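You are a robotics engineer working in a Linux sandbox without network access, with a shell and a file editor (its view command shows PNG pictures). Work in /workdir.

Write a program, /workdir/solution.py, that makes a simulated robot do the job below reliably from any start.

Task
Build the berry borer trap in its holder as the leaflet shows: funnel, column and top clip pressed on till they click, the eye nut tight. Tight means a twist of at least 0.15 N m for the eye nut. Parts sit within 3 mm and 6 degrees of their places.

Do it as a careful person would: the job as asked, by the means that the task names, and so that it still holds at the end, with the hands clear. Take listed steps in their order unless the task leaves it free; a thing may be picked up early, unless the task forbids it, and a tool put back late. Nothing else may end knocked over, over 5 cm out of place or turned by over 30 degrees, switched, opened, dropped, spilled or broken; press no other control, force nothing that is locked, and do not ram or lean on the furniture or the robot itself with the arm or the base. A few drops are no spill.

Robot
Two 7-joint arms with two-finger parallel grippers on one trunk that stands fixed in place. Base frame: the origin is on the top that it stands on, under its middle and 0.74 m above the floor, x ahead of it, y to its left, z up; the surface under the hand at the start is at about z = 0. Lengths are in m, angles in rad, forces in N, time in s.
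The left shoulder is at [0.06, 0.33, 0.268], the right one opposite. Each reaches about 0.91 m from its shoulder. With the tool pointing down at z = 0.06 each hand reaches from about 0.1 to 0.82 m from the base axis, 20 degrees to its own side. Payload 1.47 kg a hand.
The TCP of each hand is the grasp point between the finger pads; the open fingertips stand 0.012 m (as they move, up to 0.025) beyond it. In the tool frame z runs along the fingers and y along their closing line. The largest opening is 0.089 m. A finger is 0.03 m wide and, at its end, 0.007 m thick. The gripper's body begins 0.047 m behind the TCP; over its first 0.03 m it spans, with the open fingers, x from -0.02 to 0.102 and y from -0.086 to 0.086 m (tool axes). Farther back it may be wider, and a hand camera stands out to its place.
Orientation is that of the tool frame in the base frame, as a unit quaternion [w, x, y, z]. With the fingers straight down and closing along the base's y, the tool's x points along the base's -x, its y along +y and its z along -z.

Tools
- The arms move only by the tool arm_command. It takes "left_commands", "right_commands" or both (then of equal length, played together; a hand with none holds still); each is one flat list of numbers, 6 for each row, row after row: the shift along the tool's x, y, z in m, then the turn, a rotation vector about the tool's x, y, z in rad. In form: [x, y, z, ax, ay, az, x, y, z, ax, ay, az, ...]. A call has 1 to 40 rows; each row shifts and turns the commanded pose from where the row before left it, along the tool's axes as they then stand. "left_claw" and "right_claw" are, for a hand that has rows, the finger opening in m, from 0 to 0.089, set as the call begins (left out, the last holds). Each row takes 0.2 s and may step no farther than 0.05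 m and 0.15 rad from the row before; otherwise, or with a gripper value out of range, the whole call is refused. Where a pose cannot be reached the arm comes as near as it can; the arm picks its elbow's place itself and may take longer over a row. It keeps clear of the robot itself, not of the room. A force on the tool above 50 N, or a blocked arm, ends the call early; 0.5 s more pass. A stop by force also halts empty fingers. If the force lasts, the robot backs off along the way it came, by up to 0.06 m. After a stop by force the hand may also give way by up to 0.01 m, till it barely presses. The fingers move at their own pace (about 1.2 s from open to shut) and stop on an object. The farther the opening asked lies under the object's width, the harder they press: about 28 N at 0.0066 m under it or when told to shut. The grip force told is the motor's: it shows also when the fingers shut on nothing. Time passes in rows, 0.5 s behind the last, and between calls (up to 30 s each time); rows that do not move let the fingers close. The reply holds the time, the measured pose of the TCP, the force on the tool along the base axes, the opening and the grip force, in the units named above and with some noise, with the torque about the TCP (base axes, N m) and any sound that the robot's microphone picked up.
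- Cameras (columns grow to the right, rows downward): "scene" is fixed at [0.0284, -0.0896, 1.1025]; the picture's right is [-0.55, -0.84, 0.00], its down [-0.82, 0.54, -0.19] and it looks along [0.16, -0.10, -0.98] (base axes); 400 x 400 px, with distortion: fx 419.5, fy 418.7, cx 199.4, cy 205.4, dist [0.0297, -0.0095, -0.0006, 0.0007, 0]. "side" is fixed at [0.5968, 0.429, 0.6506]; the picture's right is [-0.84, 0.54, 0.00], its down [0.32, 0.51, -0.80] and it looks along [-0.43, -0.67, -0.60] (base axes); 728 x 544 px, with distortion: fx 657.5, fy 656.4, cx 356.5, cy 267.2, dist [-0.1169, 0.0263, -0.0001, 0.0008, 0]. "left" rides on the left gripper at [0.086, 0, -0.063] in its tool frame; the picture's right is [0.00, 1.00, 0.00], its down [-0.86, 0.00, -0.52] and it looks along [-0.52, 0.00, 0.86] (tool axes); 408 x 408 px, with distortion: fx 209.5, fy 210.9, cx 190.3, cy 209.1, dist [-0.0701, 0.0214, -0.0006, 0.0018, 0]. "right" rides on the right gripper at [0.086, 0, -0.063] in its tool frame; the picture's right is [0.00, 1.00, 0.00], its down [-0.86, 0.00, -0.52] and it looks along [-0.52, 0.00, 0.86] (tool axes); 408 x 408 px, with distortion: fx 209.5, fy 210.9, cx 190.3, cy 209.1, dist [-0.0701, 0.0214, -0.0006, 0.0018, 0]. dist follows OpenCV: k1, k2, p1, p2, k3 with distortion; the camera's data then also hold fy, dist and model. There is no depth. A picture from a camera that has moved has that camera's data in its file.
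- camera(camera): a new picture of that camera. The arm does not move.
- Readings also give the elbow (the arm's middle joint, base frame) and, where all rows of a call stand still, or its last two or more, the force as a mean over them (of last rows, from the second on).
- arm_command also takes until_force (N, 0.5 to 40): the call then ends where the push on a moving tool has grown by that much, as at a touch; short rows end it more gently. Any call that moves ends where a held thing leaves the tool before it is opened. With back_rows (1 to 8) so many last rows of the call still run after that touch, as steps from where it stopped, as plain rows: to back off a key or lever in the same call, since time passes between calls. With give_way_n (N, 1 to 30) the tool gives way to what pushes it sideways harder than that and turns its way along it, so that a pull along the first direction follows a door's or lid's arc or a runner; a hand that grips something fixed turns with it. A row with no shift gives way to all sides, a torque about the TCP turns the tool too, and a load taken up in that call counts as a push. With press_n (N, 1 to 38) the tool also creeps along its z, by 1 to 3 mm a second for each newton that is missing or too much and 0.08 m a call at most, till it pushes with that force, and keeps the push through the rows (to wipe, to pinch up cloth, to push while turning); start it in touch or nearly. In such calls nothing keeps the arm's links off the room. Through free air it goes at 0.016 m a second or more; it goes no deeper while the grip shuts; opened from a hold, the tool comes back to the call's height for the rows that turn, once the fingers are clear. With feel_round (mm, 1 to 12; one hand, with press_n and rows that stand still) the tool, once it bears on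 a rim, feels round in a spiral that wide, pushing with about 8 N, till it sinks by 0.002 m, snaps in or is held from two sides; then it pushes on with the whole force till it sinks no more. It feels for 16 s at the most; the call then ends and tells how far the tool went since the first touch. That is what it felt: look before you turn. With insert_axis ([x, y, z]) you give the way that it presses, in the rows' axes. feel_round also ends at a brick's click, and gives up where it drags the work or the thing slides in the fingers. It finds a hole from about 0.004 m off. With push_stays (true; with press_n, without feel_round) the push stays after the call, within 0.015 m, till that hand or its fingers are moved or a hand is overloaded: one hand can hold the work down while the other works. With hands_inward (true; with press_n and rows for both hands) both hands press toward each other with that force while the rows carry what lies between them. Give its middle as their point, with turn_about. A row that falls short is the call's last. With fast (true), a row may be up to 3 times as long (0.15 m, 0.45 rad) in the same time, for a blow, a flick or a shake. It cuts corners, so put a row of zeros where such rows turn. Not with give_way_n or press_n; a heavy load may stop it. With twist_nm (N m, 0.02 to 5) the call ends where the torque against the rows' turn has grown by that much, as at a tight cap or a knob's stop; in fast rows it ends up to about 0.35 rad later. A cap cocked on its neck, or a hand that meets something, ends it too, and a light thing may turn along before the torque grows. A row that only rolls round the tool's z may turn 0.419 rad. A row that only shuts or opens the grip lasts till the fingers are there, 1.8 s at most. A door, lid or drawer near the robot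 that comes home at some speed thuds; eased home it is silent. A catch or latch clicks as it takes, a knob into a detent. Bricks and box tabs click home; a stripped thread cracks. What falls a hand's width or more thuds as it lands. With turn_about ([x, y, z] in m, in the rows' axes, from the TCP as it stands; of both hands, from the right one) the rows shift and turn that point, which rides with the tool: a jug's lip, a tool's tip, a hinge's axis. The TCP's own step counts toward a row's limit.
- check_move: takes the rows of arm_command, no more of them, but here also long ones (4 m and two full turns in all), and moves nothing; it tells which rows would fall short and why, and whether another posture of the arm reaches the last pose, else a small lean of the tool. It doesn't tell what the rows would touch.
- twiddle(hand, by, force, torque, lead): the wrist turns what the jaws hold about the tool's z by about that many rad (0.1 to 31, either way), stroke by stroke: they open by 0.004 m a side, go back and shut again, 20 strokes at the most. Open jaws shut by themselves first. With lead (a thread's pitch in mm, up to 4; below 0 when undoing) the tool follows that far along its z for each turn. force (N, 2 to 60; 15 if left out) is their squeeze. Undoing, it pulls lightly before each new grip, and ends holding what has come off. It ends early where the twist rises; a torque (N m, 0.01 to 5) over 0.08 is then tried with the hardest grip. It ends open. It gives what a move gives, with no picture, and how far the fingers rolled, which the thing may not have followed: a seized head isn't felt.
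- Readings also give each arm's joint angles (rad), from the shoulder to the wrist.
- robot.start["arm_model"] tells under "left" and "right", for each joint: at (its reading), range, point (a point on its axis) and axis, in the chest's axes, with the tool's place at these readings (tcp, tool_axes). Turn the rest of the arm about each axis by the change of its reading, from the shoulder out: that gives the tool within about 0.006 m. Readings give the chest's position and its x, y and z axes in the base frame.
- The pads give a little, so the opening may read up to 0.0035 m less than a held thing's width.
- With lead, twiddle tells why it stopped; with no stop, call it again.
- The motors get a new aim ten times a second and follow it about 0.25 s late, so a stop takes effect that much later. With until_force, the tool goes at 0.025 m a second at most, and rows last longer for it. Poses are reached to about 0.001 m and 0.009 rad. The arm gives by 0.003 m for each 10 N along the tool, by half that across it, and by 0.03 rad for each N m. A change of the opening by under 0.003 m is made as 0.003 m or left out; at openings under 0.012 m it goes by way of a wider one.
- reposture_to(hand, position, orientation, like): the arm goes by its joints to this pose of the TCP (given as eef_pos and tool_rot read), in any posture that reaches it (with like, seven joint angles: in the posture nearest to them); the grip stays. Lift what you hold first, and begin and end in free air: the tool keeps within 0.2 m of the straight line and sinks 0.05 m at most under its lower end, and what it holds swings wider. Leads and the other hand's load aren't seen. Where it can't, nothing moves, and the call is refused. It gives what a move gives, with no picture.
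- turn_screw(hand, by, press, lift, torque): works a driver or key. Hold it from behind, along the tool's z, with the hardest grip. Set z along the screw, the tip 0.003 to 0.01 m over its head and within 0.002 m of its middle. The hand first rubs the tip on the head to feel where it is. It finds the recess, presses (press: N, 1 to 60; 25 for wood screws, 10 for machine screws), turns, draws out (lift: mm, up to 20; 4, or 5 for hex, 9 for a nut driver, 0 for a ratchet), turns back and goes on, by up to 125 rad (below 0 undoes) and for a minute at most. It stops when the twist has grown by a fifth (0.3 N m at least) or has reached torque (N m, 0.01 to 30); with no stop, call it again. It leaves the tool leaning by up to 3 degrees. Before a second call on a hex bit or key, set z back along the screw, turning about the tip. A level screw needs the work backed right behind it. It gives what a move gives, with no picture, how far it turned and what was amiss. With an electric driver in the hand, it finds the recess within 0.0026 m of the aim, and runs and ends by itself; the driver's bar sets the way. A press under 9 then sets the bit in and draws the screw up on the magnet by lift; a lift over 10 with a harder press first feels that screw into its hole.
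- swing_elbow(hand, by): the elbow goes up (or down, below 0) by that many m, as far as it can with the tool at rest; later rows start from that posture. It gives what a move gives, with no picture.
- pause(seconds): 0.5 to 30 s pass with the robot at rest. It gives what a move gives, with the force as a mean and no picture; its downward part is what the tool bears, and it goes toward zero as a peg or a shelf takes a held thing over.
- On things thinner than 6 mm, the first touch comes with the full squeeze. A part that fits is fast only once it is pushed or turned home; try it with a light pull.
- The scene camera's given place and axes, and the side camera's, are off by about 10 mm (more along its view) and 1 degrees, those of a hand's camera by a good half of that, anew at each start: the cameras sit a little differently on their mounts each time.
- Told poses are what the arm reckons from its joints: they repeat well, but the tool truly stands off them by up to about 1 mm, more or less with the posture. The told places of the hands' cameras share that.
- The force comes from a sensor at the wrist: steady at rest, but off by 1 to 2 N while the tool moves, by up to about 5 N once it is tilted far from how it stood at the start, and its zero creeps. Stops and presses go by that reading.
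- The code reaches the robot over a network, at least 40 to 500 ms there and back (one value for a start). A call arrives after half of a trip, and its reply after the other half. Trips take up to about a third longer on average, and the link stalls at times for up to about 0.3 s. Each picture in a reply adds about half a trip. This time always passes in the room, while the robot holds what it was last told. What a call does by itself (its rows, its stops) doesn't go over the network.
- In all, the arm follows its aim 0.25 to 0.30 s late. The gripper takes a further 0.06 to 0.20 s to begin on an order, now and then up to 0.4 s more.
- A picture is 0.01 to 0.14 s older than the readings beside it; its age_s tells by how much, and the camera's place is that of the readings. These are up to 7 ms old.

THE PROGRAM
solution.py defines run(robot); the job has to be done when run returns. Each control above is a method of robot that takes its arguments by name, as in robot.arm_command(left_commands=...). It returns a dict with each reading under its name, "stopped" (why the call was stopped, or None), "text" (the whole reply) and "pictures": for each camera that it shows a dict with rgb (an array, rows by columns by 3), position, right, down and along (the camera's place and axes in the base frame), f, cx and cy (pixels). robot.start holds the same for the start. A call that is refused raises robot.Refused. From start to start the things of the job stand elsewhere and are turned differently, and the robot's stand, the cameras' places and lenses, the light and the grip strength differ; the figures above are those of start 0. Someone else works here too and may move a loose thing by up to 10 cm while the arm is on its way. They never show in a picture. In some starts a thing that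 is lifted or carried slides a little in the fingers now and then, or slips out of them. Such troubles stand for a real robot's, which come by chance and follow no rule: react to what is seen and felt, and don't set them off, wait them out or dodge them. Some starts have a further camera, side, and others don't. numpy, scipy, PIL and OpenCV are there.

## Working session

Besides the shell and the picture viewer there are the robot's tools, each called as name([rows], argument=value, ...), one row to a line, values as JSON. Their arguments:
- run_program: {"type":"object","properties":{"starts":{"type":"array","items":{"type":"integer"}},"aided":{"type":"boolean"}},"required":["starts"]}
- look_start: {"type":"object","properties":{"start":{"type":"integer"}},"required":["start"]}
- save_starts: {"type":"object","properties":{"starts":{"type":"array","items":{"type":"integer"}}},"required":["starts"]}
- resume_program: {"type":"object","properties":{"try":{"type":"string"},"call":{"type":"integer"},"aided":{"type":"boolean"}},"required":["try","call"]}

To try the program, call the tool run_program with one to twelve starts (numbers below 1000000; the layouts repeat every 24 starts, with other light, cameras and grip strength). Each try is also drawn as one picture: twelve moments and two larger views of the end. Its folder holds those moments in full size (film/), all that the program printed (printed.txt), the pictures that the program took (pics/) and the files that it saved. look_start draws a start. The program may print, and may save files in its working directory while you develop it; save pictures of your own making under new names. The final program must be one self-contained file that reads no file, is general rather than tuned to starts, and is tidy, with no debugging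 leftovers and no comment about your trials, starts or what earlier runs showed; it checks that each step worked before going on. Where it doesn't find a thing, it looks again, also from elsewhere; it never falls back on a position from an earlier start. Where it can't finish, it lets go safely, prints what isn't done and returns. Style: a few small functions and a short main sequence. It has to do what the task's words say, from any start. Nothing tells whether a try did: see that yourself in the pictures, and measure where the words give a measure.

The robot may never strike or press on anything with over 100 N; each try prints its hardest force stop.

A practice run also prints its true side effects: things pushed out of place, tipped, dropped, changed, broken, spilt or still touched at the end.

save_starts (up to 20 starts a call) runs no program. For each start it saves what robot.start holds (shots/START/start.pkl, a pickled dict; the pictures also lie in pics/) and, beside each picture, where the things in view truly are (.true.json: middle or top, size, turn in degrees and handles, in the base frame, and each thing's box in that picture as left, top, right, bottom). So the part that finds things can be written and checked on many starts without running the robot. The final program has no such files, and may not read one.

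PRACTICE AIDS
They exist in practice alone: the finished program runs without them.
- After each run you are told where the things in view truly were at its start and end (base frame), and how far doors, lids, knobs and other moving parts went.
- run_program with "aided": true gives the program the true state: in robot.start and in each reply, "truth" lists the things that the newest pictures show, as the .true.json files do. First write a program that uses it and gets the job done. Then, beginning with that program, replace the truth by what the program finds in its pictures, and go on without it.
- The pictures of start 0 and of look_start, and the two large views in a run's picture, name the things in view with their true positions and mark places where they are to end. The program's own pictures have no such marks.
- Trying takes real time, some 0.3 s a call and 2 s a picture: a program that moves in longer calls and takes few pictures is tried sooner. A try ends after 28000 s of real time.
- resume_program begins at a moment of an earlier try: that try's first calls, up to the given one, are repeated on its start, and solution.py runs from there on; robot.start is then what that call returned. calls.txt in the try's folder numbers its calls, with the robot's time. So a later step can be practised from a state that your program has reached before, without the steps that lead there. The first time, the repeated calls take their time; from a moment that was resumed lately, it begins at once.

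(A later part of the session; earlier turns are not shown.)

```bash
cd /workdir && export OMP_NUM_THREADS=1 OPENBLAS_NUM_THREADS=1
for s in 5 8; do grep -B6 "no hold of the rain" runs/026_start$s/trace.txt | grep -v camera | cut -c1-200; done; awk '/STEP 1 /,/STEP 2/' runs/026_start8/trace.txt | grep -E "CASE|lower>touch|!!" | cut -c1-170 | sed -n '1,8p;22,32p';  awk '/STEP 8 /,/STEP 9/' runs/026_start5/trace.txt | grep -E "CASE|touch|!!" | cut -c1-170 | sed -n '1,8p;24,42p'
```

```text
   CASE 81 again rain roof: True ratings [0.6] moved [1.4, 1.2, -0.1] turned [-0.0, 0.0, -6.9] cpu 0.1
527 arm_co R pick>grasp>move {'rows': '2:[-1.8, 1.0, 14.0][0.1, 0.1, 6.9]'} t962 p[361.3, -665.3, 101.4] w44.0 F[-0.2, -0.3, -0.3] hardest press of base, trunk or arm so far: 67 N | stops so far: 18, 
528 arm_co R pick>grasp>touch {'until_force': 6, 'rows': '12:[-0.0, -0.1, 55.8][0.0, -0.0, -0.0]'} t965 p[361.2, -665.3, 46.5] w44.0 F[0.1, -0.1, -0.2] hardest press of base, trunk or arm so far: 67 N
529 arm_co R pick>grasp>open {'right_claw': 0.0} t967 p[361.2, -665.4, 46.7] w27.5 F[0.5, -0.3, 0.5] hardest press of base, trunk or arm so far: 67 N | stops so far: 18, the hardest at 82 N
530 arm_co R pick>grasp>open {'right_claw': 0.044} t968 p[361.2, -665.4, 46.6] w44.0 F[0.1, 0.0, -0.1] hardest press of base, trunk or arm so far: 67 N | stops so far: 18, the hardest at 82 N
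531 arm_co R pick>grasp {'rows': '3:[-0.1, -0.0, -69.7][0.0, -0.0, -0.0]'} t969 p[361.1, -665.3, 116.6] w44.0 F[-0.1, -0.1, -0.2] hardest press of base, trunk or arm so far: 67 N | stops so far: 18, t
!! the right hand got no hold of the rain roof
   CASE 57 again rain roof: True ratings [0.58] moved [-0.4, 0.3, -0.1] turned [-0.1, -0.1, 6.2] cpu 0.1
396 arm_co R pick>grasp>move {'rows': '2:[-0.7, -0.6, 14.3][0.1, 0.1, -6.2]'} t611 p[609.6, -349.1, 102.5] w43.9 F[0.9, -0.5, 0.4] 
397 arm_co R pick>grasp>touch {'until_force': 6, 'rows': '12:[0.0, 0.1, 56.1][-0.1, 0.0, -0.0]'} t614 p[609.7, -349.0, 45.8] w43.9 F[0.6, -0.4, 0.1] 
398 arm_co R pick>grasp>open {'right_claw': 0.0} t615 p[609.5, -349.0, 45.5] w27.6 F[0.7, -0.4, 0.2] 
399 arm_co R pick>grasp>open {'right_claw': 0.044} t616 p[609.5, -348.9, 45.4] w43.9 F[0.6, -0.3, 0.1] 
400 arm_co R pick>grasp {'rows': '3:[-0.1, 0.2, -70.4][-0.1, 0.1, -0.1]'} t618 p[608.9, -349.3, 116.4] w43.9 F[0.4, -0.4, 0.1] 
!! the right hand got no hold of the rain roof
   CASE 8 again lift strainer: True ratings [0.44] moved [-1.5, -0.5, -0.0] turned [-0.0, -0.0, 0.1] cpu 0.1
   CASE 9 load lift strainer: True ratings [0.24] moved [0.3, -0.3, 0.6] turned [0.3, -1.3, 0.3] cpu 0.3
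   CASE 10 load lift strainer: True ratings [0.26] moved [0.5, 0.8, 0.2] turned [0.2, 1.4, 0.8] cpu 0.4
94 arm_co L lower>touch {'until_force': 4, 'rows': '40:[0.0, 0.6, 59.6][-0.0, -0.0, 0.0]'} t169 p[275.5, -131.0, 156.7] w12.7 F[0.2, 0.5, 0.5] stopped in row 4 (left hand
   CASE 11 load lift strainer: True ratings [0.33] moved [-10.7, 8.9, -19.0] turned [0.6, 27.9, -0.2] cpu 0.3
99 arm_co L lower>touch {'until_force': 4, 'rows': '40:[28.0, 0.6, 52.3][0.1, 0.0, 0.0]'} t175 p[307.4, -158.1, 152.8] w12.7 F[0.3, 0.0, 0.6] stopped in row 11 (left hand
   CASE 12 load lift strainer: True ratings [0.32] moved [17.7, -14.6, 9.4] turned [-0.1, -29.3, 0.3] cpu 0.3
104 arm_co L lower>touch {'until_force': 4, 'rows': '40:[-2.4, 0.8, 59.4][0.1, -0.6, -0.2]'} t181 p[271.6, -129.1, 155.7] w12.7 F[0.1, 0.1, 1.3] stopped in row 3 (left ha
139 arm_co L lower>touch {'until_force': 4, 'rows': '40:[-3.4, 1.0, 59.8][-0.0, 0.0, -0.1]'} t208 p[271.5, -129.4, 155.7] w12.7 F[0.1, 0.1, 0.5] stopped in row 7 (left ha
   CASE 20 load lift strainer: True ratings [0.3] moved [-13.6, 14.4, -20.3] turned [0.6, 27.7, -0.4] cpu 0.3
!! the lift strainer catches 58 mm above its seat
   CASE 21 load lift strainer: True ratings [0.31] moved [18.7, -17.3, 9.4] turned [-2.1, -25.6, 1.2] cpu 0.2
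   CASE 22 load lift strainer: True ratings [0.28] moved [-0.7, 0.0, -0.2] turned [-0.7, -2.4, 0.5] cpu 0.3
   CASE 23 load lift strainer: True ratings [0.33] moved [-0.3, 0.2, 0.4] turned [0.2, 0.8, 2.5] cpu 0.5
161 arm_co L lower>touch {'until_force': 4, 'rows': '40:[-2.9, -0.8, 59.4][0.1, -0.0, -0.0]'} t243 p[273.5, -128.9, 99.2] w12.7 F[0.6, -0.1, 0.1] 
162 arm_co L lower>touch {'until_force': 4, 'rows': '3:[-0.1, -0.1, 4.5][0.1, -0.0, -0.0]'} t244 p[273.0, -129.2, 98.9] w12.7 F[0.2, -0.1, 0.4] stopped in row 3 (left han
   CASE 24 seated lift strainer: True ratings [0.39] moved [0.9, -0.9, -0.9] turned [0.4, -0.2, 0.4] cpu 0.1
   CASE 56 again lure vial: True ratings [0.36] moved [2.2, -0.0, -0.0] turned [0.0, -0.0, 16.2] cpu 0.1
379 arm_co R pick>grasp>touch {'until_force': 6, 'rows': '12:[0.0, -0.1, 55.9][0.0, 0.0, -0.0]'} t718 p[104.4, -493.2, 54.1] w30.0 F[0.3, 0.2, 0.2] hardest press of base,
   CASE 57 load lure vial: True ratings [0.22] moved [0.5, -3.7, 1.4] turned [-1.8, 1.2, 0.0] cpu 0.6
   CASE 58 load lure vial: True ratings [0.23] moved [-0.6, -0.9, 0.5] turned [0.2, 0.3, -0.0] cpu 0.9
393 arm_co R lower>touch {'until_force': 4, 'rows': '21:[8.8, 0.4, 28.7][-0.0, 0.0, 0.0]'} t739 p[298.3, -254.3, 248.9] w15.9 F[-0.1, 0.0, 0.6] hardest press of base, tru
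   CASE 59 load lure vial: True ratings [0.23] moved [-0.5, 5.4, -8.5] turned [-34.1, 19.7, -0.4] cpu 0.6
398 arm_co R lower>touch {'until_force': 4, 'rows': '22:[26.5, 0.2, 17.9][0.0, 0.1, -0.1]'} t747 p[298.2, -281.0, 233.7] w15.9 F[0.9, -0.3, -0.2] hardest press of base, t
   CASE 60 load lure vial: False ratings [0.17] moved [0.0, 0.0, 0.0] turned [0.0, -0.0, 0.0] cpu 0.4
   CASE 68 load lure vial: True ratings [0.18] moved [-0.3, -4.4, 3.3] turned [-22.6, 12.7, -0.2] cpu 0.6
!! the lure vial catches 24 mm above its seat
   CASE 69 load lure vial: False ratings [0.07] moved [-0.1, 0.0, 0.1] turned [0.1, 0.0, 0.1] cpu 0.3
   CASE 70 load lure vial: False ratings [0.13] moved [0.0, 0.0, 0.0] turned [-0.0, -0.0, -0.0] cpu 0.5
453 arm_co R present>put_down>touch {'until_force': 3, 'rows': '36:[-11.8, -0.1, 87.4][-0.1, 0.1, -0.0]'} t825 p[200.7, -36.8, 54.5] w15.9 F[0.1, -0.1, -0.3] hardest pres
!! the lure vial does not show in the hand
   CASE 71 again lure vial: True ratings [0.43] moved [13.2, -9.5, -0.0] turned [-4.1, -7.1, -0.0] cpu 0.2
   CASE 72 again lure vial: True ratings [0.42] moved [-0.3, 0.3, 0.0] turned [-0.2, -0.4, 0.0] cpu 0.2
463 arm_co R pick>grasp>touch {'until_force': 6, 'rows': '12:[-0.1, -0.0, 56.0][0.0, 0.0, 0.0]'} t844 p[196.4, -30.3, 25.6] w29.7 F[0.0, 0.0, 0.0] hardest press of base, 
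   CASE 73 load lure vial: True ratings [0.25] moved [-0.9, -1.5, -0.2] turned [-1.5, 0.5, -0.0] cpu 0.5
472 arm_co L present>hand_over>grasp>touch {'until_force': 6, 'rows': '12:[0.0, 0.0, 56.1][-0.0, -0.0, 0.1]'} t862 p[419.9, 60.5, 272.7] w29.7 F[0.0, 0.3, 0.0] hardest pr
   CASE 74 load lure vial: True ratings [0.24] moved [-1.0, 0.9, -2.3] turned [0.6, 0.6, -0.0] cpu 0.5
   CASE 75 load lure vial: True ratings [0.23] moved [0.5, -0.6, -0.2] turned [1.0, 1.1, -0.0] cpu 0.8
489 arm_co L lower>touch {'until_force': 4, 'rows': '21:[1.4, 0.2, 30.0][0.1, -0.1, 0.0]'} t895 p[301.9, -252.2, 225.5] w15.7 F[-0.3, -0.4, 0.3] hardest press of base, tr
   CASE 76 seated lure vial: True ratings [0.21] moved [0.4, 2.0, -10.8] turned [-0.2, -0.3, -0.1] cpu 0.3
```

```bash
cd /workdir && wc -l src/*.py && cat src/g_job.py
```

```text
   83 src/a_poses.py
  123 src/b_shapes.py
  157 src/c_things.py
  245 src/d_sight.py
  313 src/e_arms.py
  145 src/f_cell.py
  425 src/g_job.py
 1491 total


# ---------------------------------------------------------------- the leaflet's steps

@dataclass(eq=False)
class Step:
    """A part's seat. Heights are in mm."""
    kind: Kind
    on: Kind  # the part that bears it
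    place: np.ndarray  # its pose in that part's frame
    entry: float  # how far above its seat it first meets the trap
    low: float = 2.0  # how far above its seat it may stop and yet be let go
    drop: float = 0.0  # how far above its seat the fingers can go no farther
    press: tuple = ()  # for a part that clicks: the height and the opening at which the fingertips press on it

    def seats(self, trap):
        """All poses in which the part sits alike."""
        bearer = next(thing for thing in trap if thing.kind is self.on)
        return bearer.pose @ self.place @ spins(12 if self.kind is NUT else self.kind.symmetry)

    def seat(self, trap, part):
        seats = self.seats(trap)
        return seats[gap(seats, part.pose)[1].argmin()]

    def offset(self, trap, part):
        """How far a part is from its seat: sideways and upward, in mm."""
        x, y, z = (inv(self.seats(trap)[0]) @ part.pose)[:3, 3] / MM
        return np.hypot(x, y), z


STEPS = [Step(JAR, HOLDER, shift(z=8 * MM), 25),
         Step(STRAINER, JAR, shift(z=4 * MM), 58),
         Step(FUNNEL, JAR, shift(z=52 * MM), 10, 4, press=(68.2, 0)),
         Step(COLUMN, FUNNEL, shift(z=50 * MM), 18.2, 4, press=(85, 10)),
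         *[Step(VANE, COLUMN, turn @ shift(x=37.15 * MM), 73) for turn in spins(4)],
         Step(VIAL, COLUMN, shift(z=48 * MM), 37, 20, drop=10),
         Step(CLIP, COLUMN, shift(z=75 * MM), 10, 4, press=(33, 10)),
         Step(ROOF, CLIP, shift(z=18 * MM), 39),
         Step(NUT, CLIP, shift(z=49 * MM), 8, 5)]

BACK, LIFT, HOVER = 0.07, 0.08, 0.04
PITCH, TIGHT = 1 * MM, 0.22
PECKS = np.array([(0, 0), (0, 0), (1, 0), (-1, 0), (0, 1), (0, -1), (1.3, 1.3), (-1.3, -1.3), (1.3, -1.3), (-1.3, 1.3)]) * 0.7 * MM


# ---------------------------------------------------------------- choosing grips

def tilt_cost(tools):
    return 0.5 * lean_of(tools, -Z) ** 2


def open_hands(grips):
    return hand_balls(grips["width"] + AJAR)


def variants(kind, grips):
    """The grips, once for each turn in which the part looks alike."""
    grips = np.repeat(grips, kind.symmetry)
    grips["tool"] = np.tile(spins(kind.symmetry), (len(grips) // kind.symmetry, 1, 1)) @ grips["tool"]
    return grips


def picking_ways(part, grips):
    goals = part.pose @ grips["tool"]
    return np.stack([goals @ shift(z=-BACK), goals, shift(z=LIFT) @ goals], 1)


def setting_ways(cell, step, tools):
    """For tool poses in the part's frame and each seat, the way down to it and off, and the cost of the tool's tilt."""
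    goals = (shift(z=step.drop * MM) @ step.seats(cell.trap) @ tools[:, None]).reshape(-1, 4, 4)
    above = shift(z=(step.entry - step.drop) * MM + HOVER) @ goals
    return np.stack([above, goals, goals @ shift(z=-0.05)], 1), tilt_cost(goals)


def setting_costs(cell, arm, step, part, hints, count):
    """For each of a part's grips, the cost of setting it with an arm; those with low hints are tried first."""
    grips = part.kind.grips
    ways, costs = setting_ways(cell, step, grips["tool"])
    seats = len(ways) // len(grips)
    totals = arm.reach(ways, np.repeat(open_hands(grips), seats, 0), cell.obstacles(part),
                       costs + np.repeat(grips["cost"] + hints, seats), count=count)[1]
    return totals.reshape(-1, seats).min(1) - hints


def takers(kind, costs, givers):
    """The grips that set a part best, and their costs for each of the giver's hands: infinite where hands would meet."""
    best = np.argsort(costs)[:96 // kind.symmetry]
    grips = kind.grips[best]
    grips["cost"] = costs[best]
    grips = variants(kind, grips)
    hands = carried(grips["tool"], open_hands(grips))
    room = np.array([room_between(hands, giver) for giver in givers])
    return grips, grips["cost"] + np.where(room > MM, 0.004 / np.maximum(room, MM), np.inf)


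def plan_pick(cell, step, part):
    """The cost of picking a part, the arm, and grips by which it can be set, if need be by way of the other hand."""
    kind, plans = part.kind, []
    grips = variants(kind, kind.grips)
    ways = picking_ways(part, grips)
    hints = np.minimum(tilt_cost(ways[:, 1]).reshape(-1, kind.symmetry).min(1), 2)
    for count, handed in ((80, False), (400, True)):
        setting = {arm: setting_costs(cell, arm, step, part, hints, count) if step else kind.grips["cost"]
                   for arm in cell.arms}
        for arm in cell.arms:
            onward = setting[arm]
            if handed:
                givers = carried(kind.grips["tool"], open_hands(kind.grips))
                onward = np.minimum(onward, 2 + kind.grips["cost"] + takers(kind, setting[arm.other], givers)[1].min(1))
            grips["cost"] = tilt_cost(ways[:, 1]) + np.repeat(onward, kind.symmetry)
            totals = arm.reach(ways, open_hands(grips), cell.obstacles(part), grips["cost"], count=count)[1]
            plans.append((totals.min(), arm, grips[totals < totals.min() + 1]))
        plans.sort(key=lambda plan: plan[0])
        if plans[0][0] < 4:
            break
    return plans[0]


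def meeting_places(cell, giver, grips):
    """Ways for the giver's hand where the other can take its load by one of some grips, and their costs."""
    taker, part = giver.other, giver.load
    poses = np.tile(np.eye(4), (6000, 1, 1))
    poses[:, :3, :3] = Rotation.from_quat(cell.random.normal(size=(len(poses), 4))).as_matrix()
    places = poses[:, :3, 3] = cell.random.uniform((0.22, -0.3, 0.14), (0.5, 0.3, 0.26), (len(poses), 3))
    grips = cell.random.choice(grips, len(poses))
    giving, taking = poses @ inv(giver.hold), poses @ grips["tool"]
    costs = grips["cost"] + 20 * np.maximum(0.18 - np.linalg.norm((places - cell.trap[0].middle)[:, :2], axis=1), 0)
    for arm, tools in ((giver, giving), (taker, taking)):
        costs += 2 - 2 * (tools[:, :3, 2] * unit(places - arm.chain.points[1] - 0.15 * Z)).sum(1)
    giving, taking = np.stack([giving, giving @ shift(z=-0.05)], 1), np.stack([taking @ shift(z=-BACK), taking], 1)
    takers_q, costs = taker.reach(taking, open_hands(grips), cell.obstacles(part), costs, count=150)
    givers_q, costs = giver.reach(giving, giver.tool_balls(), cell.obstacles(part), costs, count=150)
    good = np.isfinite(costs)
    links = [np.concatenate(arm.chain.links(q[good])[1:], 1) for arm, q in ((giver, givers_q), (taker, takers_q))]
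    costs[good] += np.where(room_between(*links) > 0.02, 0, np.inf)
    return giving, costs


# ---------------------------------------------------------------- handling parts

def grasp(arm, part, grip):
    """Go in along the fingers and shut them on a part."""
    goal = part.pose @ grip["tool"]
    arm.move(goal @ shift(z=-0.8 * BACK))
    arm.touch(goal, 6, 5 * MM)
    if gap(goal, arm.tool)[0] < 3 * MM:
        arm.open(0)
        if abs(arm.reading("width") - grip["width"]) < 2 * MM:
            arm.load, arm.hold = part, inv(grip["tool"])
            return
        arm.open(grip["width"] + AJAR)
    arm.failures.append(goal)
    arm.glide(goal @ shift(z=-BACK))
    raise Trouble(f"the {arm.hand} hand got no hold of the {part.name}")


def release(arm):
    arm.load = None
    arm.open(arm.reading("width") + AJAR)
    arm.move(arm.aim @ shift(z=-0.05))


def pick(cell, step, part):
    """Look at a part from close by, and lift it."""
    for _ in range(4):
        _, arm, grips = plan_pick(cell, step, part)
        if not len(grips):
            cell.lose(part)
        ways = picking_ways(part, grips)
        best = arm.go_to_any(ways, grips["cost"], tool_balls=open_hands(grips))
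        if best is None:
            arm.failures += list(ways[:, 0])
            continue
        arm.open(grips[best]["width"] + AJAR)
        if not cell.see_again(part, [arm.look()]):
            cell.lose(part)
        alike = variants(part.kind, grips[[best]])
        ways = picking_ways(part, alike)
        distances, angles = gap(ways[:, 0], arm.tool)
        best = angles.argmin()
        room = room_among(carried(ways[best, 1], open_hands(alike[best])), cell.obstacles(part))
        if distances[best] < 0.015 and angles[best] < 0.3 and room > -MM:
            grasp(arm, part, alike[best])
            arm.glide(shift(z=LIFT) @ arm.aim)
            return arm
    raise Trouble(f"the {part.name} could not be picked")


def hand_over(cell, step, giver):
    """Pass a part to the other hand, in a grip by which it can be set."""
    taker, part = giver.other, giver.load

    def givers_hand():
        return carried(inv(giver.hold), hand_balls(giver.reading("width") + AJAR))

    setting = setting_costs(cell, taker, step, part, 0, 400)
    for _ in range(4):
        grips, (costs,) = takers(part.kind, setting, [givers_hand()])
        grips["cost"] = costs
        grips = grips[costs < costs.min() + 0.5]
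        if not len(grips) or giver.go_to_any(*meeting_places(cell, giver, grips)) is None:
            continue
        links = np.concatenate(giver.chain.links(giver.posture[None])[1:], 1)[0]
        best = taker.go_to_any(picking_ways(part, grips)[:, :2], grips["cost"], links, open_hands(grips))
        if best is None:
            giver.failures.append(giver.tool)
            continue
        taker.open(grips[best]["width"] + AJAR)
        if not cell.see_load(giver, [taker.look(), giver.look()]):
            break
        if room_between(carried(grips[best]["tool"], open_hands(grips[best])), givers_hand()) > -MM:
            grasp(taker, part, grips[best])
            return release(giver)
    put_down(cell, giver)
    raise Trouble(f"the {part.name} could not be passed to the other hand")


def put_down(cell, arm):
    """Lay a held part on a free place of the bench, between the robot and the leaflet."""
    part, kind = arm.load, arm.load.kind
    leaflet = next(thing for thing in cell.things if thing.kind is LEAFLET)
    corners = np.vstack([each.chain.base[0, :3] for each in cell.arms] + [apply(leaflet.pose, x * X) for x in (-0.3, 0.3)])
    spots = cell.random.dirichlet([0.7] * 4, 400) @ corners * [1, 1, 0]
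    balls = np.c_[spots + 0.06 * Z, np.full(len(spots), kind.shape.radius)][:, None]
    room = np.minimum(room_among(balls, cell.obstacles(part)[1:], 0.07),
                      room_between(balls, np.vstack([each.chain.base for each in cell.arms])) - 0.08)
    far = np.abs(np.linalg.norm(spots - cell.trap[0].middle, axis=1) - 0.22)
    places, costs = zip(*[(pose(spot) @ turn @ rest @ like, 0.3 * min(i, 1)) for spot in spots[np.argsort(far - 10 * room)[:5]]
                          for turn in spins(8) for i, rest in enumerate(kind.rests) for like in spins(kind.symmetry)])
    goals = np.array(places) @ inv(arm.hold)
    ways = np.stack([shift(z=HOVER + kind.shape.radius) @ goals, goals, goals @ shift(z=-0.05)], 1)
    best = arm.go_to_any(ways, tilt_cost(goals) + costs, tool_balls=hand_balls(arm.reading("width") + AJAR))
    arm.touch(shift(z=-0.02) @ goals[best] if best is not None else shift(z=-arm.aim[2, 3]) @ arm.aim, 3, 2.5 * MM)
    release(arm)
    if best is not None:
        part.pose = places[best]


def clear_holder(cell, parts):
    """Move aside the parts that the growing trap would make hard to get at."""
    later = copy.copy(cell)
    later.trap = cell.trap[:1]
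    for done, (step, part) in enumerate(zip(STEPS, parts)):
        later.things = [thing for thing in cell.things if thing not in parts[:done]] + later.trap[1:]
        if np.linalg.norm(part.middle - cell.trap[0].middle) < 0.17 and done > 2 and part.kind is not VANE:
            if plan_pick(later, step, part)[0] > max(plan_pick(cell, None, part)[0] + 4.5, 6):
                persist(cell, part, lambda: put_down(cell, cell.carrier(part) or pick(cell, None, part)))
        later.trap.append(Thing(step.kind, step.seats(later.trap)[0]))


# ---------------------------------------------------------------- setting parts

def watch(cell, arm, step, shunned):
    """A picture from the other hand of where a part enters its seat."""
    seat = step.seats(cell.trap)[0]
    body = arm.body(None, hand_balls(arm.reading("width") + AJAR))
    down = max(0.0, arm.load.pose[2, 3] - seat[2, 3])
    beside = np.vstack([body + [0, 0, -share * down, 0.004] for share in (0, 0.5, 1)])
    if arm.other.reading("width") < 0.08:
        arm.other.open(0.089)
    return cell.look_at(apply(seat, (step.entry + 10) * MM * Z), 0.19, 0.4, [shunned], [arm.other], beside)


def tool_over(cell, arm, step, height, aside=(0, 0)):
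    """The tool pose that puts the load so many mm above its seat."""
    return step.seat(cell.trap, arm.load) @ shift(*aside, height * MM) @ inv(arm.hold)


def present(cell, step, part):
    """Bring a held part over its seat and measure it there from two sides; returns the arm that holds it."""
    for _ in range(4):
        arm = cell.carrier(part)
        ways, costs = setting_ways(cell, step, inv(arm.hold)[None])
        hand = hand_balls(arm.reading("width") + AJAR)
        if arm.go_to_any(ways, np.where(costs < 3, costs, np.inf), tool_balls=hand) is None:
            hand_over(cell, step, arm)
            continue
        views = [arm.look()] + watch(cell, arm, step, np.cross(Z, arm.tool[:3, 1]))
        if not cell.see_load(arm, views):
            views += watch(cell, arm, step, views[-1].eye - part.middle)
            if not cell.see_load(arm, views):
                put_down(cell, arm)
                raise Trouble(f"the {part.name} does not show in the hand")
        goal = tool_over(cell, arm, step, step.drop)
        if gap(goal, arm.tool)[1] < 0.15 and room_among(carried(goal, hand), cell.obstacles(part)) > -MM:
            arm.move(tool_over(cell, arm, step, step.entry + 10))
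            views = [arm.look(), arm.other.look()]
            if cell.see_load(arm, views + watch(cell, arm, step, views[-1].eye - part.middle)):
                return arm
            arm.move(shift(z=HOVER) @ arm.aim)
    raise Trouble(f"the {part.name} could not be brought over its seat")


def lower(cell, arm, step):
    """Lower a held part into its seat; where it catches, measure again and try a little to the sides."""
    part, height = arm.load, step.entry
    for aside in PECKS:
        arm.glide(tool_over(cell, arm, step, height + 3, aside), 5 * MM)
        free = arm.reading("force")[2]
        arm.touch(tool_over(cell, arm, step, step.drop or -3, aside), 4)
        height = step.offset(cell.trap, part)[1]
        if height < step.low:
            return
        arm.glide(tool_over(cell, arm, step, height + 3, aside), 5 * MM)
        if step.kind is NUT and arm.reading("force")[2] < free - 1.4:  # it is on the thread: the trap hangs on it
            arm.glide(tool_over(cell, arm, step, height, aside))
            return
        cell.see_load(arm, [arm.look(), arm.other.look()])
    arm.glide(tool_over(cell, arm, step, step.entry + 25), 5 * MM)
    raise Trouble(f"the {part.name} catches {height:.0f} mm above its seat")


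def bring_a_hand(cell, ways, width):
    """Bring one of the hands, opened so far, to the beginning of one of some ways; returns the arm and the way."""
    for arm in sorted(cell.arms, key=lambda arm: gap(arm.tool, ways[0, 0])[0] + lean_of(arm.tool, -Z)):
        best = arm.go_to_any(ways, tool_balls=hand_balls(width))
        if best is not None:
            arm.open(width)
            return arm, ways[best]
    raise Trouble("no hand can get over the trap")


def press_home(cell, step, part):
    """Press on a part with the fingertips till it clicks."""
    height, width = np.array(step.press) * MM
    goals = part.pose @ spins(4) @ shift(z=height) @ DOWN @ shift(z=-tip_depth(width))
    arm, way = bring_a_hand(cell, np.stack([shift(z=z) @ goals for z in (0.025, 3 * MM)], 1), width)
    arm.touch(shift(z=-0.01) @ way[1], 4)
    cell.call("arm_command", **{f"{arm.hand}_commands": [0.0] * 6 * 12}, press_n=38)
    arm.move(shift(z=0.025) @ way[0])


def screw(cell, part):
    """Turn the nut down the stud by half turns till it is tight."""
    goals = part.pose @ spins(2) @ shift(z=17 * MM) @ DOWN @ shift(z=-tip_depth(6 * MM))
    rolls = [goals @ spin(Z, angle) for angle in np.linspace(0, PI + 0.3, 5)]
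    arm, way = bring_a_hand(cell, np.stack([shift(z=HOVER) @ goals, *rolls], 1), 0.04)
    arm.touch(way[1], 4, 5 * MM)
    tight, strokes = False, 0
    while not tight and strokes < 14:
        start = way[1] @ shift(z=min(strokes, 8) * PITCH / 2)
        arm.roll(start, -0.4)
        arm.open(0)
        tight = (arm.roll(start @ shift(z=PITCH / 2) @ spin(Z, PI), 0.1, twist_nm=TIGHT)
                 and arm.roll(arm.aim @ spin(Z, 0.3), 0.02, twist_nm=TIGHT))
        arm.open(0.04)
        strokes += 1
    arm.move(shift(z=0.05) @ arm.aim)
    if not tight:
        raise Trouble("the eye nut does not get tight")


def is_seated(cell, step, part, views):
    """Fit a part that was let go at its seat to the pictures; tells whether it sits there."""
    seat = part.pose = step.seat(cell.trap, part)
    fit(views, cell.trap, cell.trap_slacks(), cell.things)
    upright = pose(part.middle, seat[:3, :3]) @ spin(X, PI / 2)
    rating = search(part, views, cell.things, upright, 16 * MM, 0, (3 * MM, 1), trust=1.2)
    return rating > PLAUSIBLE and np.hypot(*step.offset(cell.trap, part)) < 2.5


def check_seat(cell, step, part):
    """Make sure that a part sits in its place, looking from more sides while it does not seem to."""
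    views, middle = [arm.look() for arm in cell.arms], part.middle
    for looks in range(3):
        if looks:
            views += cell.look_at(middle, 0.19, 0.5, [views[-1].eye - middle])
        if is_seated(cell, step, part, views):
            return
    cell.lose(part)


def set_part(cell, step, part):
    if not cell.carrier(part) and np.hypot(*step.offset(cell.trap, part)) > 2.5:
        pick(cell, step, part)
    if cell.carrier(part):
        arm = present(cell, step, part)
        lower(cell, arm, step)
        release(arm)
    if step.press and not cell.heard("snap"):
        press_home(cell, step, part)
    if step.kind is NUT:
        screw(cell, part)
    check_seat(cell, step, part)
    if step.press and not cell.heard("snap"):
        raise Trouble(f"the {part.name} did not click")
    part.pose = step.seat(cell.trap, part)
    cell.trap.append(part)


def persist(cell, part, work, seats=()):
    """Do some work with a part; after each trouble, draw the hands back, find the part if it is lost, and try again."""
    for _ in range(10):
        try:
            if part not in cell.things:
                slots = [slot for slot in cell.slots if all(gap(slot, thing.pose)[0] > 8 * MM for thing in cell.things)]
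                cell.find(part, [], [*seats] + (slots if part.kind is VANE else []))
            return work()
        except Trouble as trouble:
            print(trouble)
            for arm in cell.arms:
                arm.back_off(part)
    raise Trouble(f"the {part.name} could not be handled")


def mount(cell, step, part):
    cell.sounds.clear()
    persist(cell, part, lambda: set_part(cell, step, part), step.seats(cell.trap)[:1])


def run(robot):
    cell = Cell(robot)
    try:
        found = cell.survey([FUNNEL, ROOF, JAR, COLUMN, CLIP, STRAINER, VIAL, NUT])
        parts = sorted(found, key=lambda part: [step.kind for step in STEPS].index(part.kind))
        clear_holder(cell, parts)
        for step, part in zip(STEPS, parts):
            mount(cell, step, part)
    except Trouble as trouble:
        left = [step.kind.name for step in STEPS[max(len(cell.trap) - 1, 0):]]
        print(f"Stopped: {trouble}. Not done: {', '.join(left)}.")
    for arm in cell.arms:
        if arm.load:
            put_down(cell, arm)
        arm.retire()
```

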